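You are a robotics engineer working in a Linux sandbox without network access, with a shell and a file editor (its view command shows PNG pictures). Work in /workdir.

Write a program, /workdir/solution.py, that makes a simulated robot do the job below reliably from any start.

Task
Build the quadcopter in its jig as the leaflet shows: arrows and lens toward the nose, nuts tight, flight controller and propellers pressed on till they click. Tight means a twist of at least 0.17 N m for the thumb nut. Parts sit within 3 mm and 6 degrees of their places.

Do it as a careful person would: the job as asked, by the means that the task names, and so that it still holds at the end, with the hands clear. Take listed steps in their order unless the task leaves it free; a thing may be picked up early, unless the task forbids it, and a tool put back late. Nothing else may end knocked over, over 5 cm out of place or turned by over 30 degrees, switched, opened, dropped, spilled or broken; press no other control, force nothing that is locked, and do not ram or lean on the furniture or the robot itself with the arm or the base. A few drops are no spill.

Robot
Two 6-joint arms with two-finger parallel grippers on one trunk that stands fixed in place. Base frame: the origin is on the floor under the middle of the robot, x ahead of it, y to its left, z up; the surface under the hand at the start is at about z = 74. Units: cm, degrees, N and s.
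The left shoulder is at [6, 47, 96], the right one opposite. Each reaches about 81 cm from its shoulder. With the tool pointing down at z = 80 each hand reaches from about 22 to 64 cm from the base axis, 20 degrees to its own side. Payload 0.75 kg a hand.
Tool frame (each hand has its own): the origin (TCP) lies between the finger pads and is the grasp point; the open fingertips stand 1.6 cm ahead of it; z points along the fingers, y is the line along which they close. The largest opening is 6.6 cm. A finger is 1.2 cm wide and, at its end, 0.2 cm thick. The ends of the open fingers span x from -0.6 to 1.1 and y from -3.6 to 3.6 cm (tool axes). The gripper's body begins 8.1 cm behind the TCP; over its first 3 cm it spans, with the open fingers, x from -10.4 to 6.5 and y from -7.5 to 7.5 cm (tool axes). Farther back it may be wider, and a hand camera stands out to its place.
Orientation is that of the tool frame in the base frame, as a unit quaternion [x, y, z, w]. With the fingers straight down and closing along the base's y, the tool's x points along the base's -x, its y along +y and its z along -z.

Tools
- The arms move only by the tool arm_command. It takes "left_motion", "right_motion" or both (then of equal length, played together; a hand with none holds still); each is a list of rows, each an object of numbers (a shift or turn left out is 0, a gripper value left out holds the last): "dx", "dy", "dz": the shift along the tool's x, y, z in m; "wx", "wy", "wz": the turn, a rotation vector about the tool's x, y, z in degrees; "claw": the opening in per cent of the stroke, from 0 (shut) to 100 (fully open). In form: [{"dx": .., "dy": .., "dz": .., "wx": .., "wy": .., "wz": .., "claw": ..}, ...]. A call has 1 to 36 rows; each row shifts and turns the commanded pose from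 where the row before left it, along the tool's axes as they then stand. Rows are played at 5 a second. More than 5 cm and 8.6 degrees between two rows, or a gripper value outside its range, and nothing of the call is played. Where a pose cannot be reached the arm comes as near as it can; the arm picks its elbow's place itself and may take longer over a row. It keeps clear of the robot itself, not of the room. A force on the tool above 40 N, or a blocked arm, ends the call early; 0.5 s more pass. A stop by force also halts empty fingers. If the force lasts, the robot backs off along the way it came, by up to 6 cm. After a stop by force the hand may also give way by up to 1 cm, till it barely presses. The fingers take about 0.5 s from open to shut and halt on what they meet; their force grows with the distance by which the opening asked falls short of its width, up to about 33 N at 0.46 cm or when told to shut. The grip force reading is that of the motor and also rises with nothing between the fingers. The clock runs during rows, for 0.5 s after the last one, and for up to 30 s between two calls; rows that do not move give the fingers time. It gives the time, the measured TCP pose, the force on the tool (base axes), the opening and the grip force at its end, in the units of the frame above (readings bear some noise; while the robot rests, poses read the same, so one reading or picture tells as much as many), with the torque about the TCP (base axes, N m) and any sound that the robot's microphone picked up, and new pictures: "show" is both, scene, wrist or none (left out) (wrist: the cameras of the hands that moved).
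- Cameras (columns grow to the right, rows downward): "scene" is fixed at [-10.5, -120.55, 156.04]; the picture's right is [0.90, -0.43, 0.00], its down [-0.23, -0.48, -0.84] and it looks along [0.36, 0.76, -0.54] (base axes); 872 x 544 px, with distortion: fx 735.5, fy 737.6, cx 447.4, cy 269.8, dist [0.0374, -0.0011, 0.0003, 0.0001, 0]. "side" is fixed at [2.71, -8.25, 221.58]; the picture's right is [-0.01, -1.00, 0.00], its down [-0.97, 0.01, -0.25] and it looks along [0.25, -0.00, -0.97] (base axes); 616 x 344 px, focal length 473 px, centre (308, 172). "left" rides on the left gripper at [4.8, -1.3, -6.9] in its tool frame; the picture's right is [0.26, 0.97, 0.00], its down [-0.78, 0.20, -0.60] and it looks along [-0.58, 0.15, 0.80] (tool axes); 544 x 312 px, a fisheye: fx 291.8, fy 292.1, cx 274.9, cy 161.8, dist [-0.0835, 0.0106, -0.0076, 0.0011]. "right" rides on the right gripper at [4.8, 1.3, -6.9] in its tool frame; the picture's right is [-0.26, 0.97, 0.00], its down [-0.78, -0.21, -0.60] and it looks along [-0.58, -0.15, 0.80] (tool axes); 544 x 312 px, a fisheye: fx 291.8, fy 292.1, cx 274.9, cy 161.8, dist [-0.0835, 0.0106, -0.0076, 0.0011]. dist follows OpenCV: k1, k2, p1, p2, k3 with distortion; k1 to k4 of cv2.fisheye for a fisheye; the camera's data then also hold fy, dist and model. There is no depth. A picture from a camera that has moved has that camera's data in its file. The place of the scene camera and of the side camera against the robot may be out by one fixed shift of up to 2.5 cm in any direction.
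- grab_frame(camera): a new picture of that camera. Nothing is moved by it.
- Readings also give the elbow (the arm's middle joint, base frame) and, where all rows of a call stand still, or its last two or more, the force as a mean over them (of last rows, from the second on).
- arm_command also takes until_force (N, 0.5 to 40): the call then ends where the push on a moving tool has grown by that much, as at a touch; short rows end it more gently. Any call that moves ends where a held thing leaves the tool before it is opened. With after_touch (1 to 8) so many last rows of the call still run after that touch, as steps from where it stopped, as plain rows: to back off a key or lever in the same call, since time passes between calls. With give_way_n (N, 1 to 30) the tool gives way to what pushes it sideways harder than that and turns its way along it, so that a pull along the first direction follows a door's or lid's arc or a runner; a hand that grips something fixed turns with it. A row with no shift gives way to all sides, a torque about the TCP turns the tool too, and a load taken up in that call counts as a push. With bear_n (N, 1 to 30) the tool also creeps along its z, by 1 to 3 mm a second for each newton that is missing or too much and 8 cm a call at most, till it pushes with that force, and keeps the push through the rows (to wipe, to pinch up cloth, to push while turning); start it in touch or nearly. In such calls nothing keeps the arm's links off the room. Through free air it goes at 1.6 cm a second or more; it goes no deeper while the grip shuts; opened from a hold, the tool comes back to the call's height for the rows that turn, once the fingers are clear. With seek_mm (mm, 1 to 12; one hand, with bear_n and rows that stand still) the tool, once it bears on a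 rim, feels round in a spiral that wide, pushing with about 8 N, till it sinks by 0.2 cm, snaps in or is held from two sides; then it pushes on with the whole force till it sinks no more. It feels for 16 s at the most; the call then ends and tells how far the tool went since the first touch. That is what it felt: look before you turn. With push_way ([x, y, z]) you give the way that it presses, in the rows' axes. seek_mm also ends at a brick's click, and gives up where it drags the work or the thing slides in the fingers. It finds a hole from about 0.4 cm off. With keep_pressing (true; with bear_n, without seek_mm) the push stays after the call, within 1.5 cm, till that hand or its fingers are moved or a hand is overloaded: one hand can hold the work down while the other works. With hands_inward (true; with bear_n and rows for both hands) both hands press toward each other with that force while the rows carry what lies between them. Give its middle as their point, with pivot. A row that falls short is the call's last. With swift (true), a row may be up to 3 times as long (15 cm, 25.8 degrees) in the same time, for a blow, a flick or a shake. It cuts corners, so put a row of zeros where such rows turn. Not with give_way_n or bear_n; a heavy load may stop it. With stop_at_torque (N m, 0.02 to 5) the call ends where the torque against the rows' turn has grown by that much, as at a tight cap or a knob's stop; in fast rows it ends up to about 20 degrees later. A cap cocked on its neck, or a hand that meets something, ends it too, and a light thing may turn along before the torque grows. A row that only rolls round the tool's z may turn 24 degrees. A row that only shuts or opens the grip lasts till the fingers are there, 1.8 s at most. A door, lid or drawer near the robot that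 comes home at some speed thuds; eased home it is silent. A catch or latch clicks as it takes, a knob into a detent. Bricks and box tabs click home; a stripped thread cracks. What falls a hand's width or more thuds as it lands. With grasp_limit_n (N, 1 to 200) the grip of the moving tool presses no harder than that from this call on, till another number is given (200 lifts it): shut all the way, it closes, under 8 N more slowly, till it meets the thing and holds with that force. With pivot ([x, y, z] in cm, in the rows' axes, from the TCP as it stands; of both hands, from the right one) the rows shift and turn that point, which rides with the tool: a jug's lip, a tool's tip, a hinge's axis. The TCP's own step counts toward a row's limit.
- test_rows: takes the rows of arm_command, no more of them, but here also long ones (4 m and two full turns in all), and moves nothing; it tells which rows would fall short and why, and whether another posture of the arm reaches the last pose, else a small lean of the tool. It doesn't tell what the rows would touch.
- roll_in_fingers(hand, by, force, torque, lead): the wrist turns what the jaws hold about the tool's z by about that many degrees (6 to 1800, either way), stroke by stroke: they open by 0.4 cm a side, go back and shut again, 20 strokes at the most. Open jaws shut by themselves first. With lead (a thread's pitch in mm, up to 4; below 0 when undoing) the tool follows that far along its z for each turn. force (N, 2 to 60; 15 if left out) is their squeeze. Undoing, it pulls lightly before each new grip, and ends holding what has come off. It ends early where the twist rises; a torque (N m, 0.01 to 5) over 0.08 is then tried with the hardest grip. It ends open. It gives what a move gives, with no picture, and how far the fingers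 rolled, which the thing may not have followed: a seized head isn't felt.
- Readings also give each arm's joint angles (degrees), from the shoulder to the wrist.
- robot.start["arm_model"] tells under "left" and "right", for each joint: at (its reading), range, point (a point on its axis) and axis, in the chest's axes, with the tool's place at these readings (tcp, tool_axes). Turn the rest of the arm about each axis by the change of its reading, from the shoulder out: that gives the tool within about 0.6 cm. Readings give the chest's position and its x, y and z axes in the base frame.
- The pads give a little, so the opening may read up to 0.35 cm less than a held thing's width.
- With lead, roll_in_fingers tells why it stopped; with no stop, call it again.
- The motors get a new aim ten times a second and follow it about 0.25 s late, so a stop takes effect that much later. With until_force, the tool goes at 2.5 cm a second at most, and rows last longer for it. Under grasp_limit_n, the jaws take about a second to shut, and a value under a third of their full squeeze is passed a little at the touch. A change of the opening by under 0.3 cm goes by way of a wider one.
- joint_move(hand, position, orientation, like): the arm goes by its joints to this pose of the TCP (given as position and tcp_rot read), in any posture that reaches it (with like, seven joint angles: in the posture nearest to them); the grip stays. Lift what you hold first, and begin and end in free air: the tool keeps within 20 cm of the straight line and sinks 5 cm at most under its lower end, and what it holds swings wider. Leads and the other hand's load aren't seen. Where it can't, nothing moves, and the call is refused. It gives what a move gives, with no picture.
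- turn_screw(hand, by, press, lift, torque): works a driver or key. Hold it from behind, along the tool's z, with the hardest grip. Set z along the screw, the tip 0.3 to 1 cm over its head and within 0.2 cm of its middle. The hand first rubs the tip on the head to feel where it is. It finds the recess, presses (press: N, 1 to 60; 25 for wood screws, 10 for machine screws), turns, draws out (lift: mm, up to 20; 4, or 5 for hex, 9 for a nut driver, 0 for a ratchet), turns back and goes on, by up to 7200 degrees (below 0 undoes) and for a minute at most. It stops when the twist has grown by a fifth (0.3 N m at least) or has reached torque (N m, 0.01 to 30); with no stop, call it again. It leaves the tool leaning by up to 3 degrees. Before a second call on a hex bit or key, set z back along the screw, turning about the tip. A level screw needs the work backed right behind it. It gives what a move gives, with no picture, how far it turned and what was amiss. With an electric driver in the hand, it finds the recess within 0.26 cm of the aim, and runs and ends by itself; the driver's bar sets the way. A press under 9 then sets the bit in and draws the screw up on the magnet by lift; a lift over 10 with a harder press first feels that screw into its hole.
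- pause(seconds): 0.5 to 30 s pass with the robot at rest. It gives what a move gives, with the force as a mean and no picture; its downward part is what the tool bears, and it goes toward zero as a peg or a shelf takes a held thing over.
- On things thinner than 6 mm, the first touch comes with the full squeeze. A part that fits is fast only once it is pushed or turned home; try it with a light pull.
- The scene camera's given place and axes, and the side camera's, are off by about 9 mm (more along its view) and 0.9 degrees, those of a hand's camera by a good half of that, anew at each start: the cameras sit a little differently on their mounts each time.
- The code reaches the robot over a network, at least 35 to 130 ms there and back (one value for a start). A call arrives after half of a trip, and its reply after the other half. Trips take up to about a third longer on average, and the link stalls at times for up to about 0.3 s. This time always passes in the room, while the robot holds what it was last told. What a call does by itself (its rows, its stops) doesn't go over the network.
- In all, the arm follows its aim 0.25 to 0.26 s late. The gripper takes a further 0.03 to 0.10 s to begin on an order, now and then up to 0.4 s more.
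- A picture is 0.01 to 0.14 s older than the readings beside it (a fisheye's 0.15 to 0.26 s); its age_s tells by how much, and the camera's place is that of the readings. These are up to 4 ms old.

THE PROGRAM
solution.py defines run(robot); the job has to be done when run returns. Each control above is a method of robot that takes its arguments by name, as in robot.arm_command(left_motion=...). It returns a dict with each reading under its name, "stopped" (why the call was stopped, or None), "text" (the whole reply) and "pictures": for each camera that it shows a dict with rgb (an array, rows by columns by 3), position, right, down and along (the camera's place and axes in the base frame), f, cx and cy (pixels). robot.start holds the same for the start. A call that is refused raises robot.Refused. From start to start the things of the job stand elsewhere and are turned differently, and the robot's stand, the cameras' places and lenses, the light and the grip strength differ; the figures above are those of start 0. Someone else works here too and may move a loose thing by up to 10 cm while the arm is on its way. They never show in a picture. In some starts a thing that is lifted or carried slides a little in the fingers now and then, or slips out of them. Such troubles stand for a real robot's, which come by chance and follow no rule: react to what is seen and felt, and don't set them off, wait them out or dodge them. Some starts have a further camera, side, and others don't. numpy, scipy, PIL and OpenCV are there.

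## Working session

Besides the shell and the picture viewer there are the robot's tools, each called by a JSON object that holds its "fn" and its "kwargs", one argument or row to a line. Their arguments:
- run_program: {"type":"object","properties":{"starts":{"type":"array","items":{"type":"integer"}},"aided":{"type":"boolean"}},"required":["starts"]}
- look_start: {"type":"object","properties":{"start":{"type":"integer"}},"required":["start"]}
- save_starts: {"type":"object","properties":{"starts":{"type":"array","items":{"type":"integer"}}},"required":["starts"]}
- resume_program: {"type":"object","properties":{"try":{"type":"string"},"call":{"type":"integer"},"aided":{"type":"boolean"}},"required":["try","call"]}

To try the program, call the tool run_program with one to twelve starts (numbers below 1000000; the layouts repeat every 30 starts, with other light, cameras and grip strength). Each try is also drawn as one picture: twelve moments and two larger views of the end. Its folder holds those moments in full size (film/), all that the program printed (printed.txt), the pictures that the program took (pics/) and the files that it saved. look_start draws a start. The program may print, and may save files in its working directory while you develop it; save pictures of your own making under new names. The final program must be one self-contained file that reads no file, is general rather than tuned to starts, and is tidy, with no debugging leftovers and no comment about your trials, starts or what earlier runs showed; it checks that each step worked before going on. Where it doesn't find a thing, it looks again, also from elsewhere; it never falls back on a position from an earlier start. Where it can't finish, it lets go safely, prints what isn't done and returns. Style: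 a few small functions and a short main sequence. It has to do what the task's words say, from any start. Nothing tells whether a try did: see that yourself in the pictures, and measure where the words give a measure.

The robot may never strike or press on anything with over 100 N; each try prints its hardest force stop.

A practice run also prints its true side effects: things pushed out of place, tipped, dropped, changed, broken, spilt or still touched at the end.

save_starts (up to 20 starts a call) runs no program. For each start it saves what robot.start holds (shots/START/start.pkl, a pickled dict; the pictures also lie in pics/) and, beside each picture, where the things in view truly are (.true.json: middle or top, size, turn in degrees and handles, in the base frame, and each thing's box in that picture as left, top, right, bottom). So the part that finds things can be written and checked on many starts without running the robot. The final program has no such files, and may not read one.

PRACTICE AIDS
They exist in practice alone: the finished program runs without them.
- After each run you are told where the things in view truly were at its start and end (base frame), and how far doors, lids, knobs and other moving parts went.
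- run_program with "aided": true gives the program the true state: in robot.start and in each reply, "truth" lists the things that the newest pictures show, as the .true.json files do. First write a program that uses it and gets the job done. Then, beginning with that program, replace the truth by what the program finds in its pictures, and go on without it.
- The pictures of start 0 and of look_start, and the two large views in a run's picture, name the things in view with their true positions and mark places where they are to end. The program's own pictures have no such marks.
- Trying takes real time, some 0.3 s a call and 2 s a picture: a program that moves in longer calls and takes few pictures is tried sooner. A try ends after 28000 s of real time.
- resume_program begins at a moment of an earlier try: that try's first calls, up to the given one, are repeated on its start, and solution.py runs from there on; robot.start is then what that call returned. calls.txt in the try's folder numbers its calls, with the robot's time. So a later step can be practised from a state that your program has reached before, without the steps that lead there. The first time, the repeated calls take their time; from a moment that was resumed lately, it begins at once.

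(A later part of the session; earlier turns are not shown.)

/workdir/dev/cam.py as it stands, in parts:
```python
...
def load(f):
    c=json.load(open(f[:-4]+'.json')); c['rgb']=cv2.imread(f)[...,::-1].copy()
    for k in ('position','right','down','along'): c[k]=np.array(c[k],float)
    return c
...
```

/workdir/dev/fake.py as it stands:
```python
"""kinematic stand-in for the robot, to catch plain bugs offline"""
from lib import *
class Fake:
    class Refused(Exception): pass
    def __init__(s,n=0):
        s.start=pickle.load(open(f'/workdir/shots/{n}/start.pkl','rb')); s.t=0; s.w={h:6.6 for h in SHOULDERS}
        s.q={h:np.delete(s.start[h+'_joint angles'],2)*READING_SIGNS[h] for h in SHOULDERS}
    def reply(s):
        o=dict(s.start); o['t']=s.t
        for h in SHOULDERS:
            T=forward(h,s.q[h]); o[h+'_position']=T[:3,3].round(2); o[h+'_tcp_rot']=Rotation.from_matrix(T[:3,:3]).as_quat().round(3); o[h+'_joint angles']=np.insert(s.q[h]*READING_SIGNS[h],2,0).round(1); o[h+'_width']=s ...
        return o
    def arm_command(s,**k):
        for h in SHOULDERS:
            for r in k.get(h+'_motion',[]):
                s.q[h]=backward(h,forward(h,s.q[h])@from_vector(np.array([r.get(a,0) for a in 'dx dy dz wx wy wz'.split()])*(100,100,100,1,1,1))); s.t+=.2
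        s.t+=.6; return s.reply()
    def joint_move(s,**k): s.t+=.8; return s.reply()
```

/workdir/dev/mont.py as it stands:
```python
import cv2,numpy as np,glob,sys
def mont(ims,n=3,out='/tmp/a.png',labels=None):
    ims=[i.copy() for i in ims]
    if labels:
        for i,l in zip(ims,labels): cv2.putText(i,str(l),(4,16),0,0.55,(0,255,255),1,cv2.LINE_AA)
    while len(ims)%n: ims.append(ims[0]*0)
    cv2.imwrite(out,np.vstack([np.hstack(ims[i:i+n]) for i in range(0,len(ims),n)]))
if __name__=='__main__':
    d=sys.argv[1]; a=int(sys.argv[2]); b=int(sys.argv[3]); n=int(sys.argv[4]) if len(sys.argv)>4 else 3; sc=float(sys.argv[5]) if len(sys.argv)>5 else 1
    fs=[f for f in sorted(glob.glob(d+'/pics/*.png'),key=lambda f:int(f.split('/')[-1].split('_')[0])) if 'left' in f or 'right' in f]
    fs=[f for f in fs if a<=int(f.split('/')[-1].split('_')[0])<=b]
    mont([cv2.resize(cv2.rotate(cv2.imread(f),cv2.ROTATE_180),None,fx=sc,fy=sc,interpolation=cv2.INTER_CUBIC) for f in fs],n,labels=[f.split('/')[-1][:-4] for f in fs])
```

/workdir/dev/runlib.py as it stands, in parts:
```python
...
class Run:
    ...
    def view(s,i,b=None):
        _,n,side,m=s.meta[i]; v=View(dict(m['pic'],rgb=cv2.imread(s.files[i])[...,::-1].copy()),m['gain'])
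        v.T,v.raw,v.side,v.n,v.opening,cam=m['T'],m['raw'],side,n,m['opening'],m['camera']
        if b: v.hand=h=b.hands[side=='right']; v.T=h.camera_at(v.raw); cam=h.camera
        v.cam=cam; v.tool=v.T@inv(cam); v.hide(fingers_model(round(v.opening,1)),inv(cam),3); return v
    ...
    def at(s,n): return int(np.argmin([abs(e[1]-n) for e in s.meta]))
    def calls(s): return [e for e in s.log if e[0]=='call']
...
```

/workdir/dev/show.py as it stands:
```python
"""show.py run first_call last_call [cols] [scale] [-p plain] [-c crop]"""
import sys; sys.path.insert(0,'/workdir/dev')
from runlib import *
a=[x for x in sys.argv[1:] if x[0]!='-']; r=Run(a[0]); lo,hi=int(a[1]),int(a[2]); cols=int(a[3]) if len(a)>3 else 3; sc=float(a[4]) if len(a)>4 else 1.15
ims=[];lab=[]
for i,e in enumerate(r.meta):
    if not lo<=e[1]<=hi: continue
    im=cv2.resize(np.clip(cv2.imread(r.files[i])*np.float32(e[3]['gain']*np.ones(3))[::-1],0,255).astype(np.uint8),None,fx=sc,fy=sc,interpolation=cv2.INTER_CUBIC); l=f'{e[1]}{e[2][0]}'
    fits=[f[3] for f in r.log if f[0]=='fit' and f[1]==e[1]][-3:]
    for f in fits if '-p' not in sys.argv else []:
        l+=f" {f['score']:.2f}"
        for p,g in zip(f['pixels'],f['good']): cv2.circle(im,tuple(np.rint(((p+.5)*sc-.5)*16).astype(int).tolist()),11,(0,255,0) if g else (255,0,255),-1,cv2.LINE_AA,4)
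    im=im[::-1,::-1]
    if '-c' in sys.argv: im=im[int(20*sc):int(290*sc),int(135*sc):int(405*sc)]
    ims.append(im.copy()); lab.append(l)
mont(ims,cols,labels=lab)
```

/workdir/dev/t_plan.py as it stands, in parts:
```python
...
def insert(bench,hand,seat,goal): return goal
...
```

```bash
cd /workdir && cat dev/lib.py dev/sub.py dev/t_plan.py dev/t_find.py | head -150; python3 - <<'E'
import sys; sys.path.insert(0,'/workdir/dev')
from runlib import *
r=Run('017')
c=r.calls()
print(c[-1][4].keys()); print(c[-1][4]['text'])
import collections
print(collections.Counter(k for e in c for k in e[4]))
for e in c:
    t=e[4]['text']
    if 'sound' in t or 'click' in t or 'thud' in t or 'heard' in t: print(e[1],t[-300:])
E
```

```text
import sys,pickle,glob,time; sys.path.insert(0,'/workdir/dev')
for _f in sorted(glob.glob('/workdir/src/*.py')): exec(compile(open(_f).read(),_f,'exec'))
from mont import mont
np.set_printoptions(suppress=True,linewidth=200,precision=3)
def finger_mask(rgbs):
    m=np.max([r.max(2) for r in rgbs],0)<95
    m=cv2.morphologyEx(m.astype(np.uint8),cv2.MORPH_CLOSE,np.ones((7,7)))
    return cv2.dilate(m,np.ones((9,9)))>0
def draw(view,outlines,sc=2,crop=None,size=None):
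    im=cv2.resize(np.clip(view.rgb,0,255).astype(np.uint8)[...,::-1],None,fx=sc,fy=sc,interpolation=cv2.INTER_CUBIC)
    for o in outlines:
        if not len(o.points): continue
        off,q=o.matches(2)
        for p,d,w in zip(o.pixels,off,q):
            cv2.circle(im,tuple(np.rint(((p+.5)*sc-.5)*16).astype(int).tolist()),14,(0,255,0) if w>.2 and abs(d)<1 else (255,0,255),-1,cv2.LINE_AA,4)
    if crop is not None:
        c=np.clip(np.array(crop[:2]),crop[2],np.array([544,312])-crop[2]); x,y=((c-crop[2])*sc).astype(int); w=int(2*crop[2]*sc); im=im[y:y+w,x:x+w]
    return im[::-1,::-1].copy()
def dimfit(build,p0,views,Ts,fixed=(),iters=5,sig=0.3,spread=(1,1,1,5,5,5),reach=(4,3,2,2,2,2,2,2),others=None):
    p=dict(p0); names=[k for k in p if k not in fixed]; Ts=list(Ts); T0=list(Ts)
    for it in range(iters):
        m=build(p); n=len(names); H=np.zeros((n+6*len(views),)*2); b=np.zeros(len(H)); dE=[]
        for k in names:
            m2=build({**p,k:p[k]+1e-3}); dE.append((np.concatenate([s2.points[s.edges] for s,s2 in zip(m.solids,m2.solids)])-m.ends))
        rs=[]
        for i,(v,T) in enumerate(zip(views,Ts)):
            o=Outline(v,[(m,T)],others[i] if others else (),2.0)
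            if len(o.points)<8: H[n+6*i:n+6*i+6,n+6*i:n+6*i+6]+=np.eye(6); continue
            off,q=o.matches(reach[it]); w=q/(1+(off/(.35*reach[it]))**2)**2*.5
            J=np.zeros((len(off),len(H))); J[:,n+6*i:n+6*i+6]=o.jacobian(T)
            for j,d in enumerate(dE):
                dd=(d[o.edge,0]*(1-o.share[:,None])+d[o.edge,1]*o.share[:,None])@T[:3,:3].T
                J[:,j]=((v.pixels(o.points+dd)-o.pixels)*o.normals).sum(1)/1e-3
            H+=(J.T*w)@J; b+=(J.T*w)@off; rs.append(np.sqrt((w*off**2).sum()/w.sum()))
            P=np.array(spread,float)**-2; ii=np.arange(n+6*i,n+6*i+6); H[ii,ii]+=P; b[ii]-=P*to_vector(inv(T0[i])@T)
        for j,k in enumerate(names): H[j,j]+=sig**-2; b[j]-=(p[k]-p0[k])/sig**2
        d=np.linalg.solve(H,b)
        for j,k in enumerate(names): p[k]+=d[j]
        Ts=[T@from_vector(d[n+6*i:n+6*i+6]) for i,T in enumerate(Ts)]
    sd=np.sqrt(np.diag(inv(H)))
    print('rms',np.mean(rs).round(3),', '.join(f'{k}={p[k]:.3f}±{sd[j]:.3f}' for j,k in enumerate(names)))
    return p,Ts

PAL=np.array([COLOURS[p[0]][:3] for p in CLASSES.values()])
def mosaic_image(m,k=1): return (m.shares[k]@PAL/np.maximum(m.shares[k].sum(-1,keepdims=True),1)).astype(np.uint8)[::-1,::-1,::-1].copy()
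def sub(p,*pairs):
    s=open('/workdir/'+p).read()
    for a,b in zip(pairs[::2],pairs[1::2]):
        assert a in s,a
        s=s.replace(a,b)
    open('/workdir/'+p,'w').write(s)
def between(p,a,b,new):
    s=open('/workdir/'+p).read(); i=s.index(a); j=s.index(b,i+1) if b else len(s)
    open('/workdir/'+p,'w').write(s[:i]+new+s[j:])
import sys; sys.path.insert(0,'/workdir/dev')
from runlib import *
def pick(bench,thing,grip): grip.hand.load=thing
def set_down(bench,hand,spot): hand.load.T=spot; hand.load=None
def insert(bench,hand,seat,goal): return goal
def let_go(*a): pass
def see_thing(*a): pass
def checkpoint(*a): pass
import lib; vars(lib).update(pick=pick,set_down=set_down,insert=insert,let_go=let_go,see_thing=see_thing,checkpoint=checkpoint)
for s in sys.argv[1:]:
    b=Bench(Logged(Fake(int(s)))); restore(b,pickle.load(open(f'/tmp/found{s}.pkl','rb'))); print(s,b.jig.T[:2,3]); t0=time.time()
    for step in STEPS:
        while seats := [seat for seat in step if SEATS.index(seat) not in b.filled]: advance(b, seats)
    print(time.time()-t0)
import sys; sys.path.insert(0,'/workdir/dev')
from runlib import *
def check(b,s):
    tt=true_things(s)
    for t in b.things[1:]+b.rejected:
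        c=move(t.T,(t.model.low+t.model.high)/2); m=[(norm(c-p),p,y) for n,p,y in tt if n==t.name]; d,p,y=min(m,key=lambda a:a[0]) if m else (0,c,yaw_of(t.T)-90)
        e=wrapped(yaw_of(t.T)-y-(0 if 'arm' in t.name else 90),dict(spacer=1e-3,nut=1e-3,plate=90,propeller=180).get(t.kind,360))
        rej=t in b.rejected
        if (rej and t.merit[0]>.1 and not t.fixed and all(norm(t.T[:3,3]-o.T[:3,3])>7 for o in b.things)) or (not rej and (d>1 or abs(e)>3 or t.merit[0]<.28 or '-v' in sys.argv)): print('  REJ' if rej else '     ',t.name,np.round(t.merit,2),c.round(1),'err',(c-p).round(2),round(e,1),'tilt',to_vector(inv(flat(0,0,0,yaw_of(t.T)))@t.T)[3:5].round(1))
for s in [a for a in sys.argv[1:] if a[0]!='-']:
    r=Run('009_start'+s); b=r.bench(); vs=r.views(b); b.things=[b.jig]; b.rejected=[]; t=time.time()
    m=Mosaic(vs); m.explain(*b.jig.body); [identify(b,m,vs,g,(abs(cell_centres()-(51,0))<(29,68)).all(-1)) for g in (FIXTURES,PARTS)]; f=b.things[1:]; b.bare=m.bare(); cv2.imwrite(f'/tmp/bare{s}.png',(mosaic_image(m,0)*(.4+.6*b.bare[::-1,::-1,None])).astype(np.uint8)); print(s,len(f),time.time()-t); check(b,int(s)); print('  missing',{n for n in FIXTURES+PARTS if (FIXTURES+PARTS).count(n)>[t.name for t in f].count(n)})
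    b.rejected=[]; pickle.dump(state_of(b),open(f'/tmp/found{s}.pkl','wb'))
dict_keys(['stopped', 'text', 't', 'left_position', 'left_tcp_rot', 'left_contact_force', 'left_mean force', 'left_wrist_torque', 'left_width', 'left_grasp_force', 'left_joint angles', 'left_elbow', 'right_position', 'right_tcp_rot', 'right_contact_force', 'right_mean force', 'right_wrist_torque', 'right_width', 'right_grasp_force', 'right_joint angles', 'right_elbow', "right joints allow a turn about the tool's z of", 'chest position', 'chest axes'])
t: 815.5
left_position: [32.61, 65.62, 104.79]
left_tcp_rot: [-0.298, 0.946, 0.03, 0.122]
left_contact_force: [0.1, 0.0, 0.2]
left_mean force: [-0.21, 0.06, 0.31]
left_wrist_torque: [0.0, -0.01, 0.05]
left_width: 3.86
left_grasp_force: 0.1
left_joint angles: [-35.7, -15.7, 0.0, 110.2, 1.2, 71.2, -1.0]
left_elbow: [4.1, 45.6, 126.5]
right_position: [48.89, -6.22, 83.71]
right_tcp_rot: [-0.549, 0.78, 0.193, 0.229]
right_contact_force: [-1.2, -0.4, -4.5]
right_mean force: [-0.61, -0.7, -4.16]
right_wrist_torque: [0.06, -0.06, -0.01]
right_width: 2.31
right_grasp_force: 0.0
right_joint angles: [36.6, 40.1, 0.0, 79.9, 36.1, 37.2, -58.5]
right_elbow: [25.21, -32.72, 115.09]
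right joints allow a turn about the tool's z of: [230.0, -110.0]
chest position: [0.0, 0.01, 96.0]
chest axes: [[1.0, 0.0, 0.0], [0.0, 1.0, 0.0], [0.0, 0.0, 1.0]]
Counter({'stopped': 585, 'text': 585, 't': 585, 'left_position': 585, 'left_tcp_rot': 585, 'left_contact_force': 585, 'left_wrist_torque': 585, 'left_width': 585, 'left_grasp_force': 585, 'left_joint angles': 585, 'left_elbow': 585, 'right_position': 585, 'right_tcp_rot': 585, 'right_contact_force': 585, 'right_wrist_torque': 585, 'right_width': 585, 'right_grasp_force': 585, 'right_joint angles': 585, 'right_elbow': 585, 'chest position': 585, 'chest axes': 585, "right joints allow a turn about the tool's z of": 180, 'left_mean force': 147, 'right_mean force': 147, "left joints allow a turn about the tool's z of": 43, 'heard': 1})
515 .1]
right_wrist_torque: [-0.26, 0.28, 0.05]
right_width: 3.5
right_grasp_force: 33.0
right_joint angles: [43.2, 52.1, 0.0, 57.9, 1.6, 69.1, 46.7]
right_elbow: [25.89, -28.3, 109.81]
chest position: [-0.01, 0.01, 96.0]
chest axes: [[1.0, 0.0, 0.0001], [0.0, 1.0, 0.0], [-0.0001, 0.0, 1.0]]
heard: snap
```

```bash
cd /workdir && tail -c +14000 runs/017_start0/printed.txt | grep -v '^    load\|^    jig\|   attempt\|^    see\|^    miss' | awk '/stops at 4\.[3-9]/{next} /lower 4.08/{next} {print}' | head -150
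```

```text
02 -0.02  0.03] [0.03 0.01 0.05 0.82 0.58 0.24]
    lower 4.65 [0.6 0.4 0.1] [1.6, 0.9, 1.8] 
    lower 4.65 [1.  0.7 0.5] [0.5, 1.2, 1.7] 
    lower 4.65 [ 1.  -0.   0.4] [1.7, 1.9, 2.0] 
    lower 3.75 [ 0.4  0.1 -0. ] [0.2, 0.2, 1.3] 
    lower 2.95 [ 0.9  0.2 -0.2] [1.2, 0.8, 2.0] 
    lower 1.95 [0.7 0.2 0. ] [1.2, 1.4, 2.0] 
    lower 0.95 [0.8 0.4 0.8] [0.9, 0.4, 2.6] 
    lower 0.50 [0.8 0.2 1.8] [1.2, 0.8, 2.3] 
    lower -0.20 [1.3 0.3 5.3] [0.4, -0.4, 10.3] 
   stops at 0.28
[429] t=526 inserted silver arm
[433] t=530 mounted silver arm
  mount power board [ 28.7 -35.1] 0.4 right 0 [-0.   0.   2.5  0.   0.   0. ]
    opening 3.67 held [-0.05  0.   -0.05  0.1   0.16  0.08]
[444] t=542 picked power board
    lower 4.23 [ 1.2 -0.7  0.3] [0.9, 0.7, 1.8] 
    lower 4.23 [0.6 0.7 0.1] [0.5, 1.3, 1.4] 
    lower 3.66 [0.6 0.9 3.2] [2.7, 0.7, 6.2] 
   stops at 3.96
    lower 3.66 [0.8 1.3 3.3] [0.1, -0.3, 7.3] 
   stops at 3.97
    lower 3.66 [1.4 0.4 1.1] [1.0, 0.9, 1.5] 
    lower 3.33 [ 0.3  0.1 -0.3] [-1.2, -0.8, 1.9] 
    lower 2.53 [0.4 0.8 0.6] [0.4, 1.6, 2.2] 
    lower 1.53 [ 0.6 -0.  -0.4] [0.7, 0.8, 2.0] 
    lower 0.50 [0.5 0.6 0.7] [1.5, 0.6, 2.9] 
    lower -0.20 [1.  0.3 4. ] [0.0, 1.1, 6.4] 
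   stops at 0.18
[464] t=562 inserted power board
[468] t=566 mounted power board
  mount flight controller [ 33.5 -23.6] 0.0 right 0 [-0.   0.   3.6  0.   0.   0. ]
    opening 3.5 held [-0.01  0.   -0.02  0.13  0.1   0.01]
[479] t=579 picked flight controller
    lower 0.75 [0.  0.7 0.5] [2.1, 1.4, 2.0] 
    lower 0.75 [0.6 0.  0.9] [2.0, 1.3, 2.3] 
    lower 0.18 [1.5 1.  4.4] [-1.2, -1.5, 6.4] 
   stops at 0.55
    lower 0.18 [1.6 1.  4.2] [-0.2, -0.6, 7.1] 
   stops at 0.53
    lower 0.18 [1.2 1.6 4.2] [1.4, 1.5, 7.7] 
   stops at 0.53
    lower 0.18 [0.4 0.3 1.8] [-7.0, -5.8, 3.0] 
   stops at 0.29
    lower 0.18 [0.9 0.6 1.6] [-0.4, -0.4, 3.8] 
   stops at 0.27
    lower 0.18 [0.9 1.2 4.3] [0.7, 1.8, 6.6] 
   stops at 0.54
    lower 0.75 [ 0.9 -0.3  0.4] [1.1, 1.6, 1.4] 
    lower 0.75 [0.5 0.7 0.5] [1.6, 0.5, 2.0] 
    lower 0.18 [2.1 1.1 4.1] [2.1, 1.4, 7.3] 
   stops at 0.55
    lower 0.18 [0.6 0.7 1.4] [1.8, 1.9, 3.1] 
    lower 0.50 [-0.1 -0.3 -1.2] [-8.3, -7.9, 2.1] 
    lower -0.20 [0.9 0.9 4.3] [-0.6, -0.3, 8.1] 
   stops at 0.18
    lower 0.18 [-0.  -0.   0.9] [-1.5, -0.2, 5.4] 
    lower 0.50 [-0.4 -0.6 -2. ] [8.9, 8.0, -4.2] 
    lower -0.20 [ 0.5 -0.1  4.2] [1.9, 1.3, 8.2] 
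   stops at 0.17
    lower 0.18 [0.9 0.2 0.9] [1.2, 1.0, 1.7] 
    lower 0.50 [ 0.5 -0.4 -1.5] [-0.4, 2.1, -4.9] 
    lower -0.20 [ 1.3 -0.   4.1] [4.5, 4.2, 10.4] 
   stops at 0.16
    lower 0.18 [0.4 0.9 0.4] [0.9, 0.5, 2.3] 
    lower 0.50 [-0.5  0.8 -2.4] [5.9, 5.1, -5.7] 
    lower -0.20 [0.6 1.3 4.3] [-0.2, 2.0, 9.4] 
   stops at 0.18
    lower 0.18 [ 0.5 -0.1  0.5] [1.5, 0.8, 3.1] 
    lower 0.50 [ 0.2 -0.8 -1.7] [6.0, 5.1, -3.5] 
    lower -0.20 [ 1.1 -0.1  3.8] [4.0, 1.7, 10.2] 
   stops at 0.14
[531] t=628 inserted flight controller
[535] t=632 mounted flight controller
  mount camera [ 65.  -48.1] 0.4 right 0 [-5.2  0.   2.   0.   0.   0. ]
    opening 2.28 held [ 0.06 -0.    0.17  0.5   0.05  0.14]
[546] t=647 picked camera
    lower 1.35 [-0.2  1.   0.7] [1.3, 0.9, 2.1] 
    lower 1.35 [1.  1.1 1.1] [0.9, 0.9, 2.6] 
    lower 0.78 [-0.   1.1  1. ] [0.9, 1.0, 3.4] 
    lower 0.45 [-0.4  1.   0.3] [-0.4, 0.4, 2.1] 
    lower 0.50 [-0.8  0.4 -0.3] [-0.3, -0.1, -0.3] 
    lower -0.20 [-0.2  0.5  3.1] [-1.6, -1.4, 6.5] 
   stops at 0.02
[560] t=662 inserted camera
[564] t=666 mounted camera
  mount spacer [ 29.4 -14.6] 0.0 right 0 [  2.6  -2.6   2.7   0.    0.  105. ]
    opening 1.17 held [-0.05  0.    0.    0.12  0.15 -0.01]
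[575] t=682 picked spacer
    lower 4.03 [1.  0.4 0.6] [1.6, 1.1, 2.2] 
    lower 4.03 [0.7 0.5 1.1] [1.2, 0.2, 1.5] 
    lower 3.46 [ 1.4 -0.5  1. ] [1.7, 1.7, 2.2] 
    lower 3.13 [ 1.3 -0.5  0.9] [2.4, 2.5, 1.4] 
    lower 2.33 [ 1.6 -0.3  0.3] [1.6, 0.0, 1.8] 
    lower 1.33 [ 1.2 -0.4  0.5] [2.0, 1.9, 2.0] 
    lower 0.50 [ 1.4 -0.3  0.8] [2.6, 0.9, 0.9] 
    lower -0.20 [ 1.6 -0.3  5. ] [-5.6, -5.2, 8.9] 
   stops at 0.21
[591] t=698 inserted spacer
[595] t=702 mounted spacer
  mount spacer [ 47.2 -24.5] 0.0 right 0 [ -2.6   2.6   2.7   0.    0.  105. ]
    opening 1.17 held [-0.01  0.    0.01 -0.22  0.04 -0.08]
[606] t=716 picked spacer
    lower 4.03 [0.7 0.7 1.1] [1.8, 1.7, 2.2] 
    lower 4.03 [0.7 0.7 0.7] [0.7, 1.8, 2.8] 
    lower 3.46 [0.7 0.9 3. ] [0.3, 1.0, 5.9] 
   stops at 3.67
    lower 3.46 [0.9 0.5 2.4] [1.0, 0.1, 4.9] 
   stops at 3.61
    lower 3.46 [-0.1  0.2  0.1] [-0.3, -0.6, 1.7] 
    lower 3.13 [0.4 0.6 1.4] [5.4, 4.5, 0.6] 
    lower 2.33 [-0.5 -0.5 -1.4] [-1.8, -1.0, 1.7] 
    lower 1.33 [0.2 0.  0.6] [1.6, 1.6, 2.4] 
    lower 0.50 [0.4 0.3 0.5] [0.5, 1.8, 3.0] 
    lower -0.20 [0.5 0.7 4. ] [0.6, 1.5, 8.1] 
   stops at 0.11
[626] t=735 inserted spacer
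[630] t=739 mounted spacer
  mount spacer [ 31.9 -46.5] 0.1 right 0 [-2.6 -2.6  2.7  0.   0.  15. ]
    opening 1.12 held [-0.05  0.   -0.07 -0.02  0.2  -0.03]
[641] t=753 picked spacer
    lower 4.03 [0.2 0.3 1.1] [1.5, 1.4, 1.7] 
    lower 4.03 [-0.4  1.6  1.3] [0.8, 2.3, 1.5] 
    lower 3.46 [0.3 1.3 4.1] [-2.2, -2.3, 6.5] 
   stops at 3.75
    lower 3.46 [1.3 1.7 4.8] [1.3, 0.8, 8.9] 
   stops at 3.82
    lower 3.46 [0.2 1.6 3.4] [1.8, 2.3, 3.4] 
   stops at 3.68
    lower 3.46 [1.9 1.  4.5] [-0.3, 0.7, 8.6] 
   stops at 3.79
    lower 3.46 [0.3 0.4 0.4] [-0.1, 1.5, 1.3] 
    lower 3.13 [0.3 0.1 0.7] [1.3, 0.6, 2.1] 
    lower 2.33 [-0.   0.5 -0.3] [0.5, 1.0, 2.5] 
    lower 1.33 [0.2 0.8 1. ] [1.1, 2.3, 1.4] 
    lower 0.50 [0.4 0.9 0.5] [2.0, 0.2, 2.2] 
    lower -0.20 [0.8 0.9 5.5] [0.2, -0.8, 11.5] 
   stops at 0.23
[665] t=775 inserted spacer
[669] t=779 mounted spacer
  mount spacer [61.7 -5. ] 6.1 right 34 [ 2.6  2.6  2.7  0.   0.  45. ]
    opening 1.12 held [ 0.14  0.08  0.25  0.44 -0.72  0.15]
[682] t=793 picked spacer
    lower 4.03 [0.2 0.  0.5] [0.6, 0.6, 2.3] 
    lower 4.03 [ 2.1 -1.   1.5] [2.0, 1.0, 2.3] 
    lower 3.46 [0.5 1.8 3.7] [1.4, 0.2, 3.5] 
   stops at 3.73
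    lower 3.46 [1.1 1.4 3.7] [0.3, 0.8, 3.8] 
   stops at 3.73
    lower 3.46 [ 0.5 -0.2  1.1] [0.7, 0.1, 2.7] 
```

View /workdir/runs/017_start0/film.png

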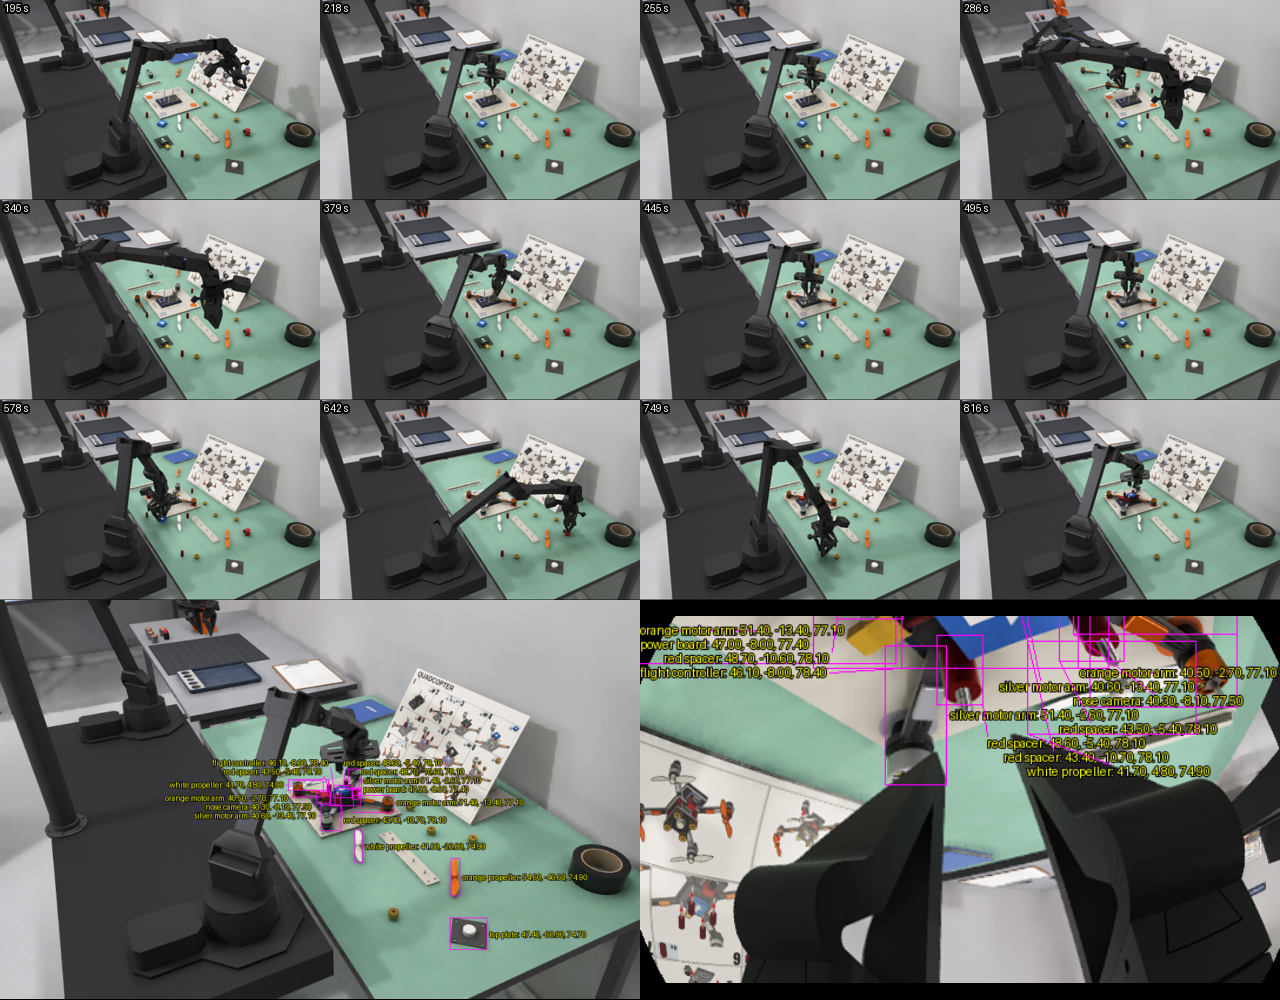

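```bash
cd /workdir && python3 - <<'E'
import sys; sys.path.insert(0,'/workdir/dev')
from runlib import *
seen={}
for f in glob.glob('/workdir/shots/0/pics/*.true.json'):
    for t in json.load(open(f))['things']: seen.setdefault(t['name'],t)
for k,t in seen.items(): print(k,{a:b for a,b in t.items() if a not in('name','box')})
r=Run('017')
for e in r.calls():
    if 508<=e[1]<=533: o=e[4]; print(e[1],e[2][:5],o['right_position'],o['right_contact_force'],o['right_width'],o.get('heard',''))
E
```

```text
orange motor arm {'centre': [38.1, 34.8, 75.8], 'size': [13.1, 3.0, 4.7], 'yaw': 149.0, 'tilt': 7, 'foot_top_z': [72.7, 79.0]}
silver motor arm {'centre': [30.1, 16.3, 76.3], 'size': [13.1, 3.0, 4.7], 'yaw': 80.0, 'tilt': 0, 'foot_top_z': [74.0, 78.7]}
power board {'centre': [28.4, -36.1, 74.8], 'size': [6.8, 8.6, 1.6], 'yaw': 180.0, 'tilt': 0, 'foot_top_z': [74.0, 75.5]}
nose camera {'centre': [64.3, -47.7, 75.4], 'size': [2.4, 3.0, 2.8], 'yaw': -128.0, 'tilt': 0, 'foot_top_z': [74.0, 76.8]}
red spacer {'centre': [29.1, -14.6, 75.3], 'size': [1.3, 1.3, 2.6], 'yaw': 91.0, 'tilt': 0, 'foot_top_z': [74.0, 76.6]}
top plate {'centre': [47.4, -60.9, 74.7], 'size': [6.8, 6.8, 1.4], 'yaw': 50.0, 'tilt': 0, 'foot_top_z': [74.0, 75.3]}
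orange propeller {'centre': [65.9, 20.4, 74.9], 'size': [2.0, 12.7, 1.9], 'yaw': 138.0, 'tilt': 0, 'foot_top_z': [74.0, 75.9]}
white propeller {'centre': [41.0, -26.8, 74.9], 'size': [2.0, 12.7, 1.9], 'yaw': -26.0, 'tilt': 0, 'foot_top_z': [74.0, 75.9]}
flight controller {'centre': [33.2, -23.6, 74.6], 'size': [3.6, 3.6, 1.2], 'yaw': 28.0, 'tilt': 0, 'foot_top_z': [74.0, 75.2]}
508 joint [46.32, -8.28, 80.13] [1.6, 0.5, 2.0] 3.5 
509 arm_c [46.33, -8.28, 80.07] [1.7, 2.0, 1.2] 3.5 
510 joint [46.19, -8.39, 80.43] [0.3, -0.4, -4.5] 3.5 
511 joint [46.47, -8.19, 79.91] [2.1, 1.4, 7.3] 3.5 
512 joint [46.16, -8.45, 80.51] [8.8, 8.5, -3.2] 3.5 
513 joint [46.29, -8.38, 79.64] [1.8, 1.9, 3.1] 3.5 
514 joint [46.23, -8.46, 79.7] [-8.3, -7.9, 2.1] 3.5 
515 joint [46.33, -8.36, 79.55] [-0.6, -0.3, 8.1] 3.5 snap
516 joint [46.23, -8.41, 80.34] [-0.6, 0.0, -5.6] 3.5 
517 joint [46.36, -8.34, 79.59] [-1.5, -0.2, 5.4] 3.5 
518 joint [46.32, -8.39, 79.62] [8.9, 8.0, -4.2] 3.5 
519 joint [46.4, -8.35, 79.54] [1.9, 1.3, 8.2] 3.52 
520 joint [46.24, -8.37, 80.49] [10.1, 9.7, -3.9] 3.5 
521 joint [46.28, -8.32, 79.59] [1.2, 1.0, 1.7] 3.5 
522 joint [46.25, -8.37, 79.67] [-0.4, 2.1, -4.9] 3.5 
523 joint [46.32, -8.35, 79.53] [4.5, 4.2, 10.4] 3.5 
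524 joint [46.27, -8.39, 80.39] [-0.1, 1.4, -5.2] 3.5 
525 joint [46.36, -8.37, 79.54] [0.9, 0.5, 2.3] 3.5 
526 joint [46.28, -8.37, 79.58] [5.9, 5.1, -5.7] 3.5 
527 joint [46.37, -8.34, 79.55] [-0.2, 2.0, 9.4] 3.5 
528 joint [46.26, -8.37, 80.34] [1.1, 0.0, -3.5] 3.5 
529 joint [46.36, -8.29, 79.55] [1.5, 0.8, 3.1] 3.5 
530 joint [46.33, -8.34, 79.65] [6.0, 5.1, -3.5] 3.5 
531 joint [46.42, -8.29, 79.5] [4.0, 1.7, 10.2] 3.5 
532 joint [46.31, -8.34, 79.65] [-7.3, -6.5, -0.4] 3.5 
533 arm_c [46.43, -8.19, 79.67] [0.2, 0.4, -0.7] 4.71 
```

```bash
cd /workdir && python3 dev/show.py 017 400 470 4 0.8 && python3 -c "
import cv2; print(cv2.imread('/tmp/a.png').shape)"
```

```text
(750, 1740, 3)
```

View /tmp/a.png

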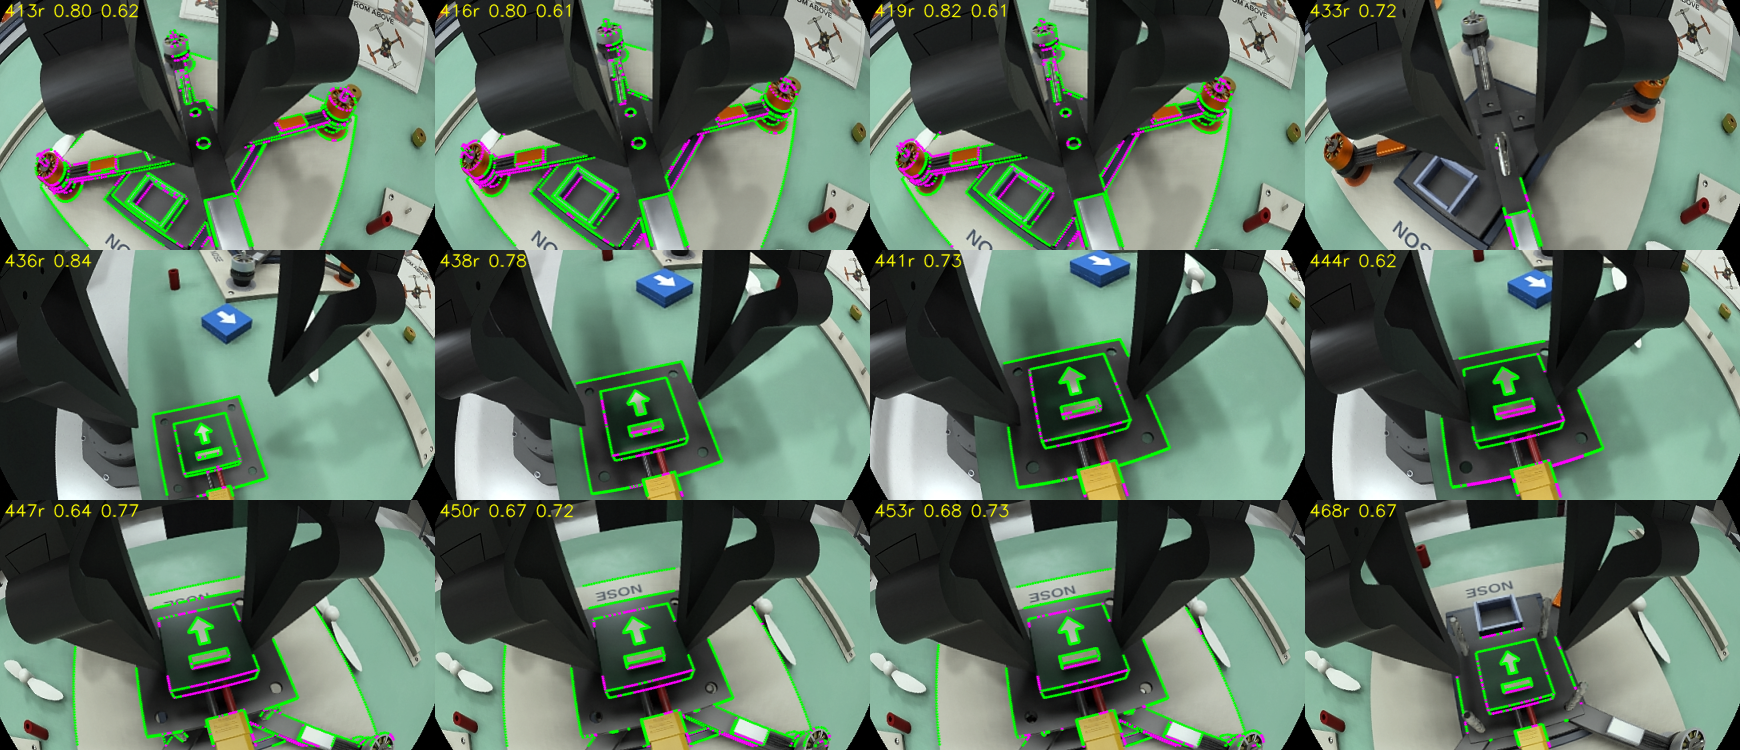

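```bash
cd /workdir && python3 - <<'E'
import sys; sys.path.insert(0,'/workdir/dev')
from runlib import *
r=Run('017')
ims=[];lab=[]
for n in (323,326,329,332,416,433):
    i=r.at(n); v=r.view(i); im=np.clip(255*(v.rgb/255)**.6,0,255).astype(np.uint8)[::-1,::-1,::-1][90:312,170:370]
    ims.append(cv2.resize(im,None,fx=2.6,fy=2.6,interpolation=cv2.INTER_CUBIC)); lab.append(str(r.meta[i][1]))
mont(ims,3,labels=lab)
E
```

```text
(no output)
```

View /tmp/a.png

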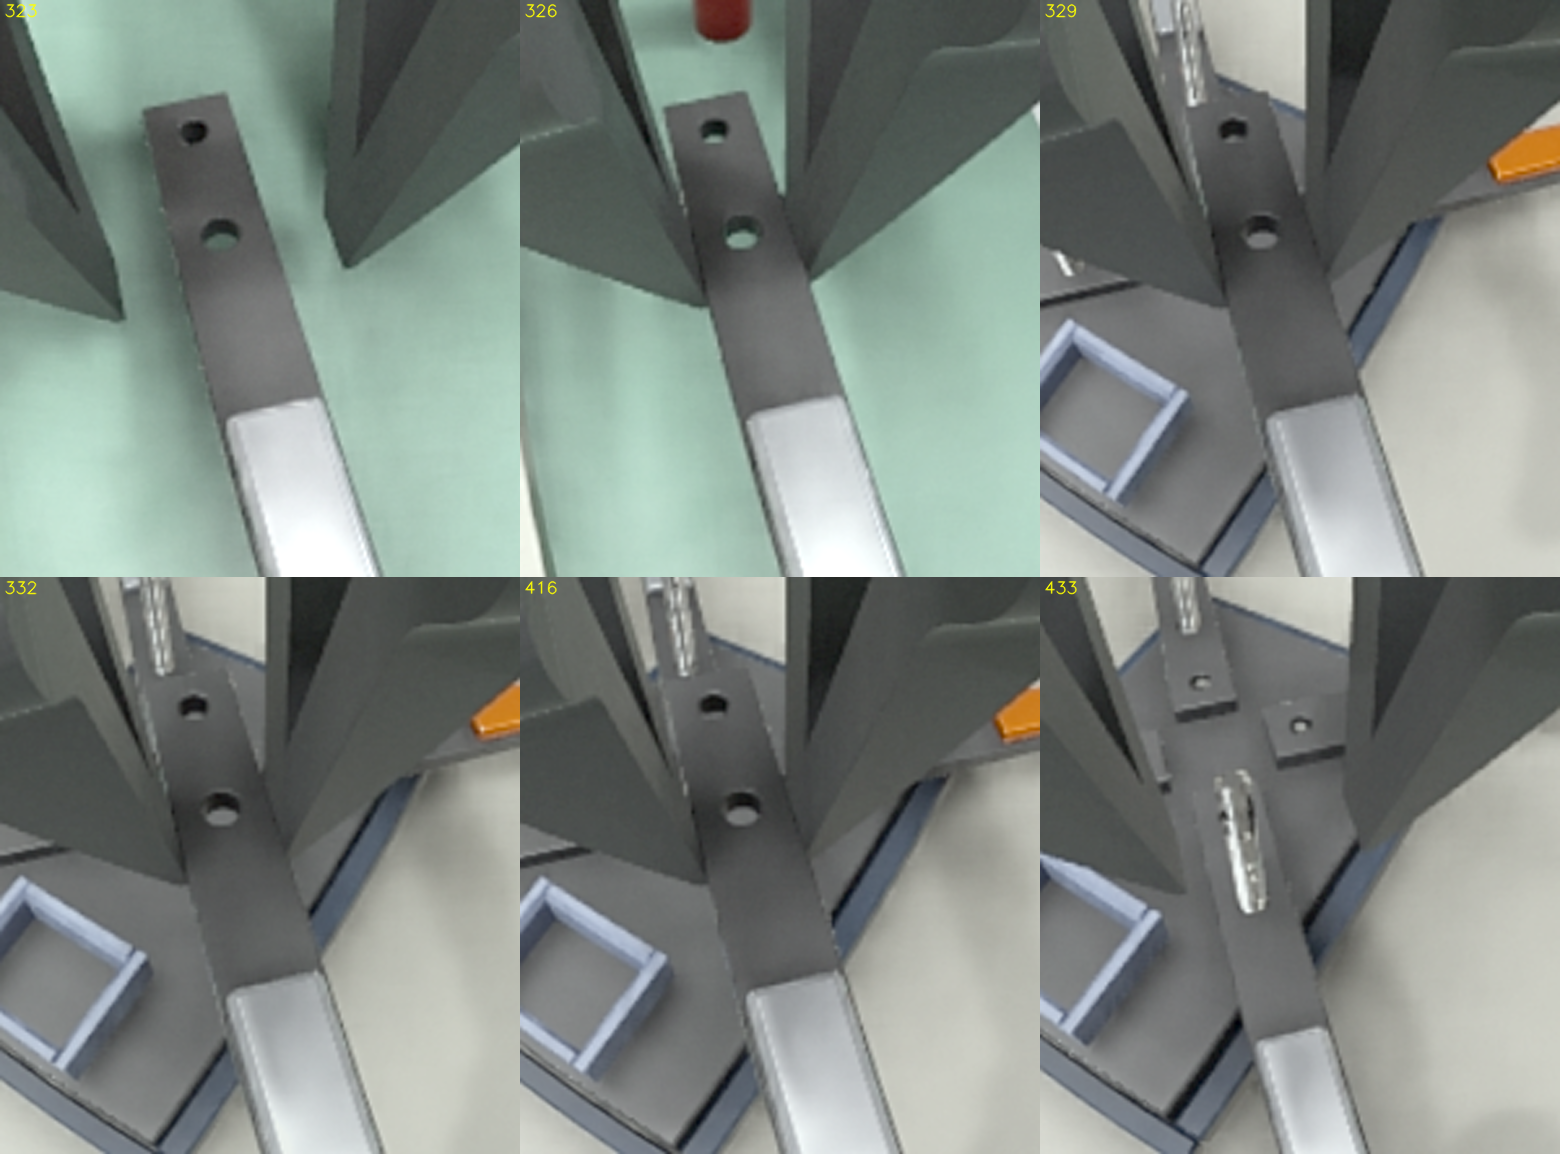

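```bash
cd /workdir && grep -l "seek_mm" dev/*.py runs/*/solution.py; grep -l "roll_in" dev/*.py runs/*/solution.py; grep -l "bear_n" dev/*.py runs/*/solution.py; python3 dev/show.py 017 535 706 5 0.64; python3 - <<'E'
import cv2
a=cv2.imread('/tmp/a.png'); print(a.shape)
E
```

```text
(1800, 1740, 3)
```

```bash
cd /workdir && python3 - <<'E'
import sys; sys.path.insert(0,'/workdir/dev')
from runlib import *
r=Run('017')
print([m[1] for m in r.meta if m[1]>460])
ims=[];lab=[]
for n in (468,535,564,595,669,706):
    i=r.at(n); v=r.view(i); im=np.clip(255*(v.rgb/255)**.7,0,255).astype(np.uint8)[::-1,::-1,::-1][72:312,140:400]
    ims.append(cv2.resize(im,None,fx=2.2,fy=2.2,interpolation=cv2.INTER_CUBIC)); lab.append(str(r.meta[i][1]))
mont(ims,3,labels=lab)
E
```

```text
[468, 471, 473, 476, 479, 482, 485, 488, 503, 506, 509, 535, 538, 540, 543, 546, 549, 552, 555, 564, 567, 569, 572, 575, 578, 581, 584, 595, 598, 600, 603, 606, 609, 612, 615, 630, 633, 635, 638, 641, 644, 647, 650, 669, 672, 674, 679, 682, 685, 688, 691, 706]
```

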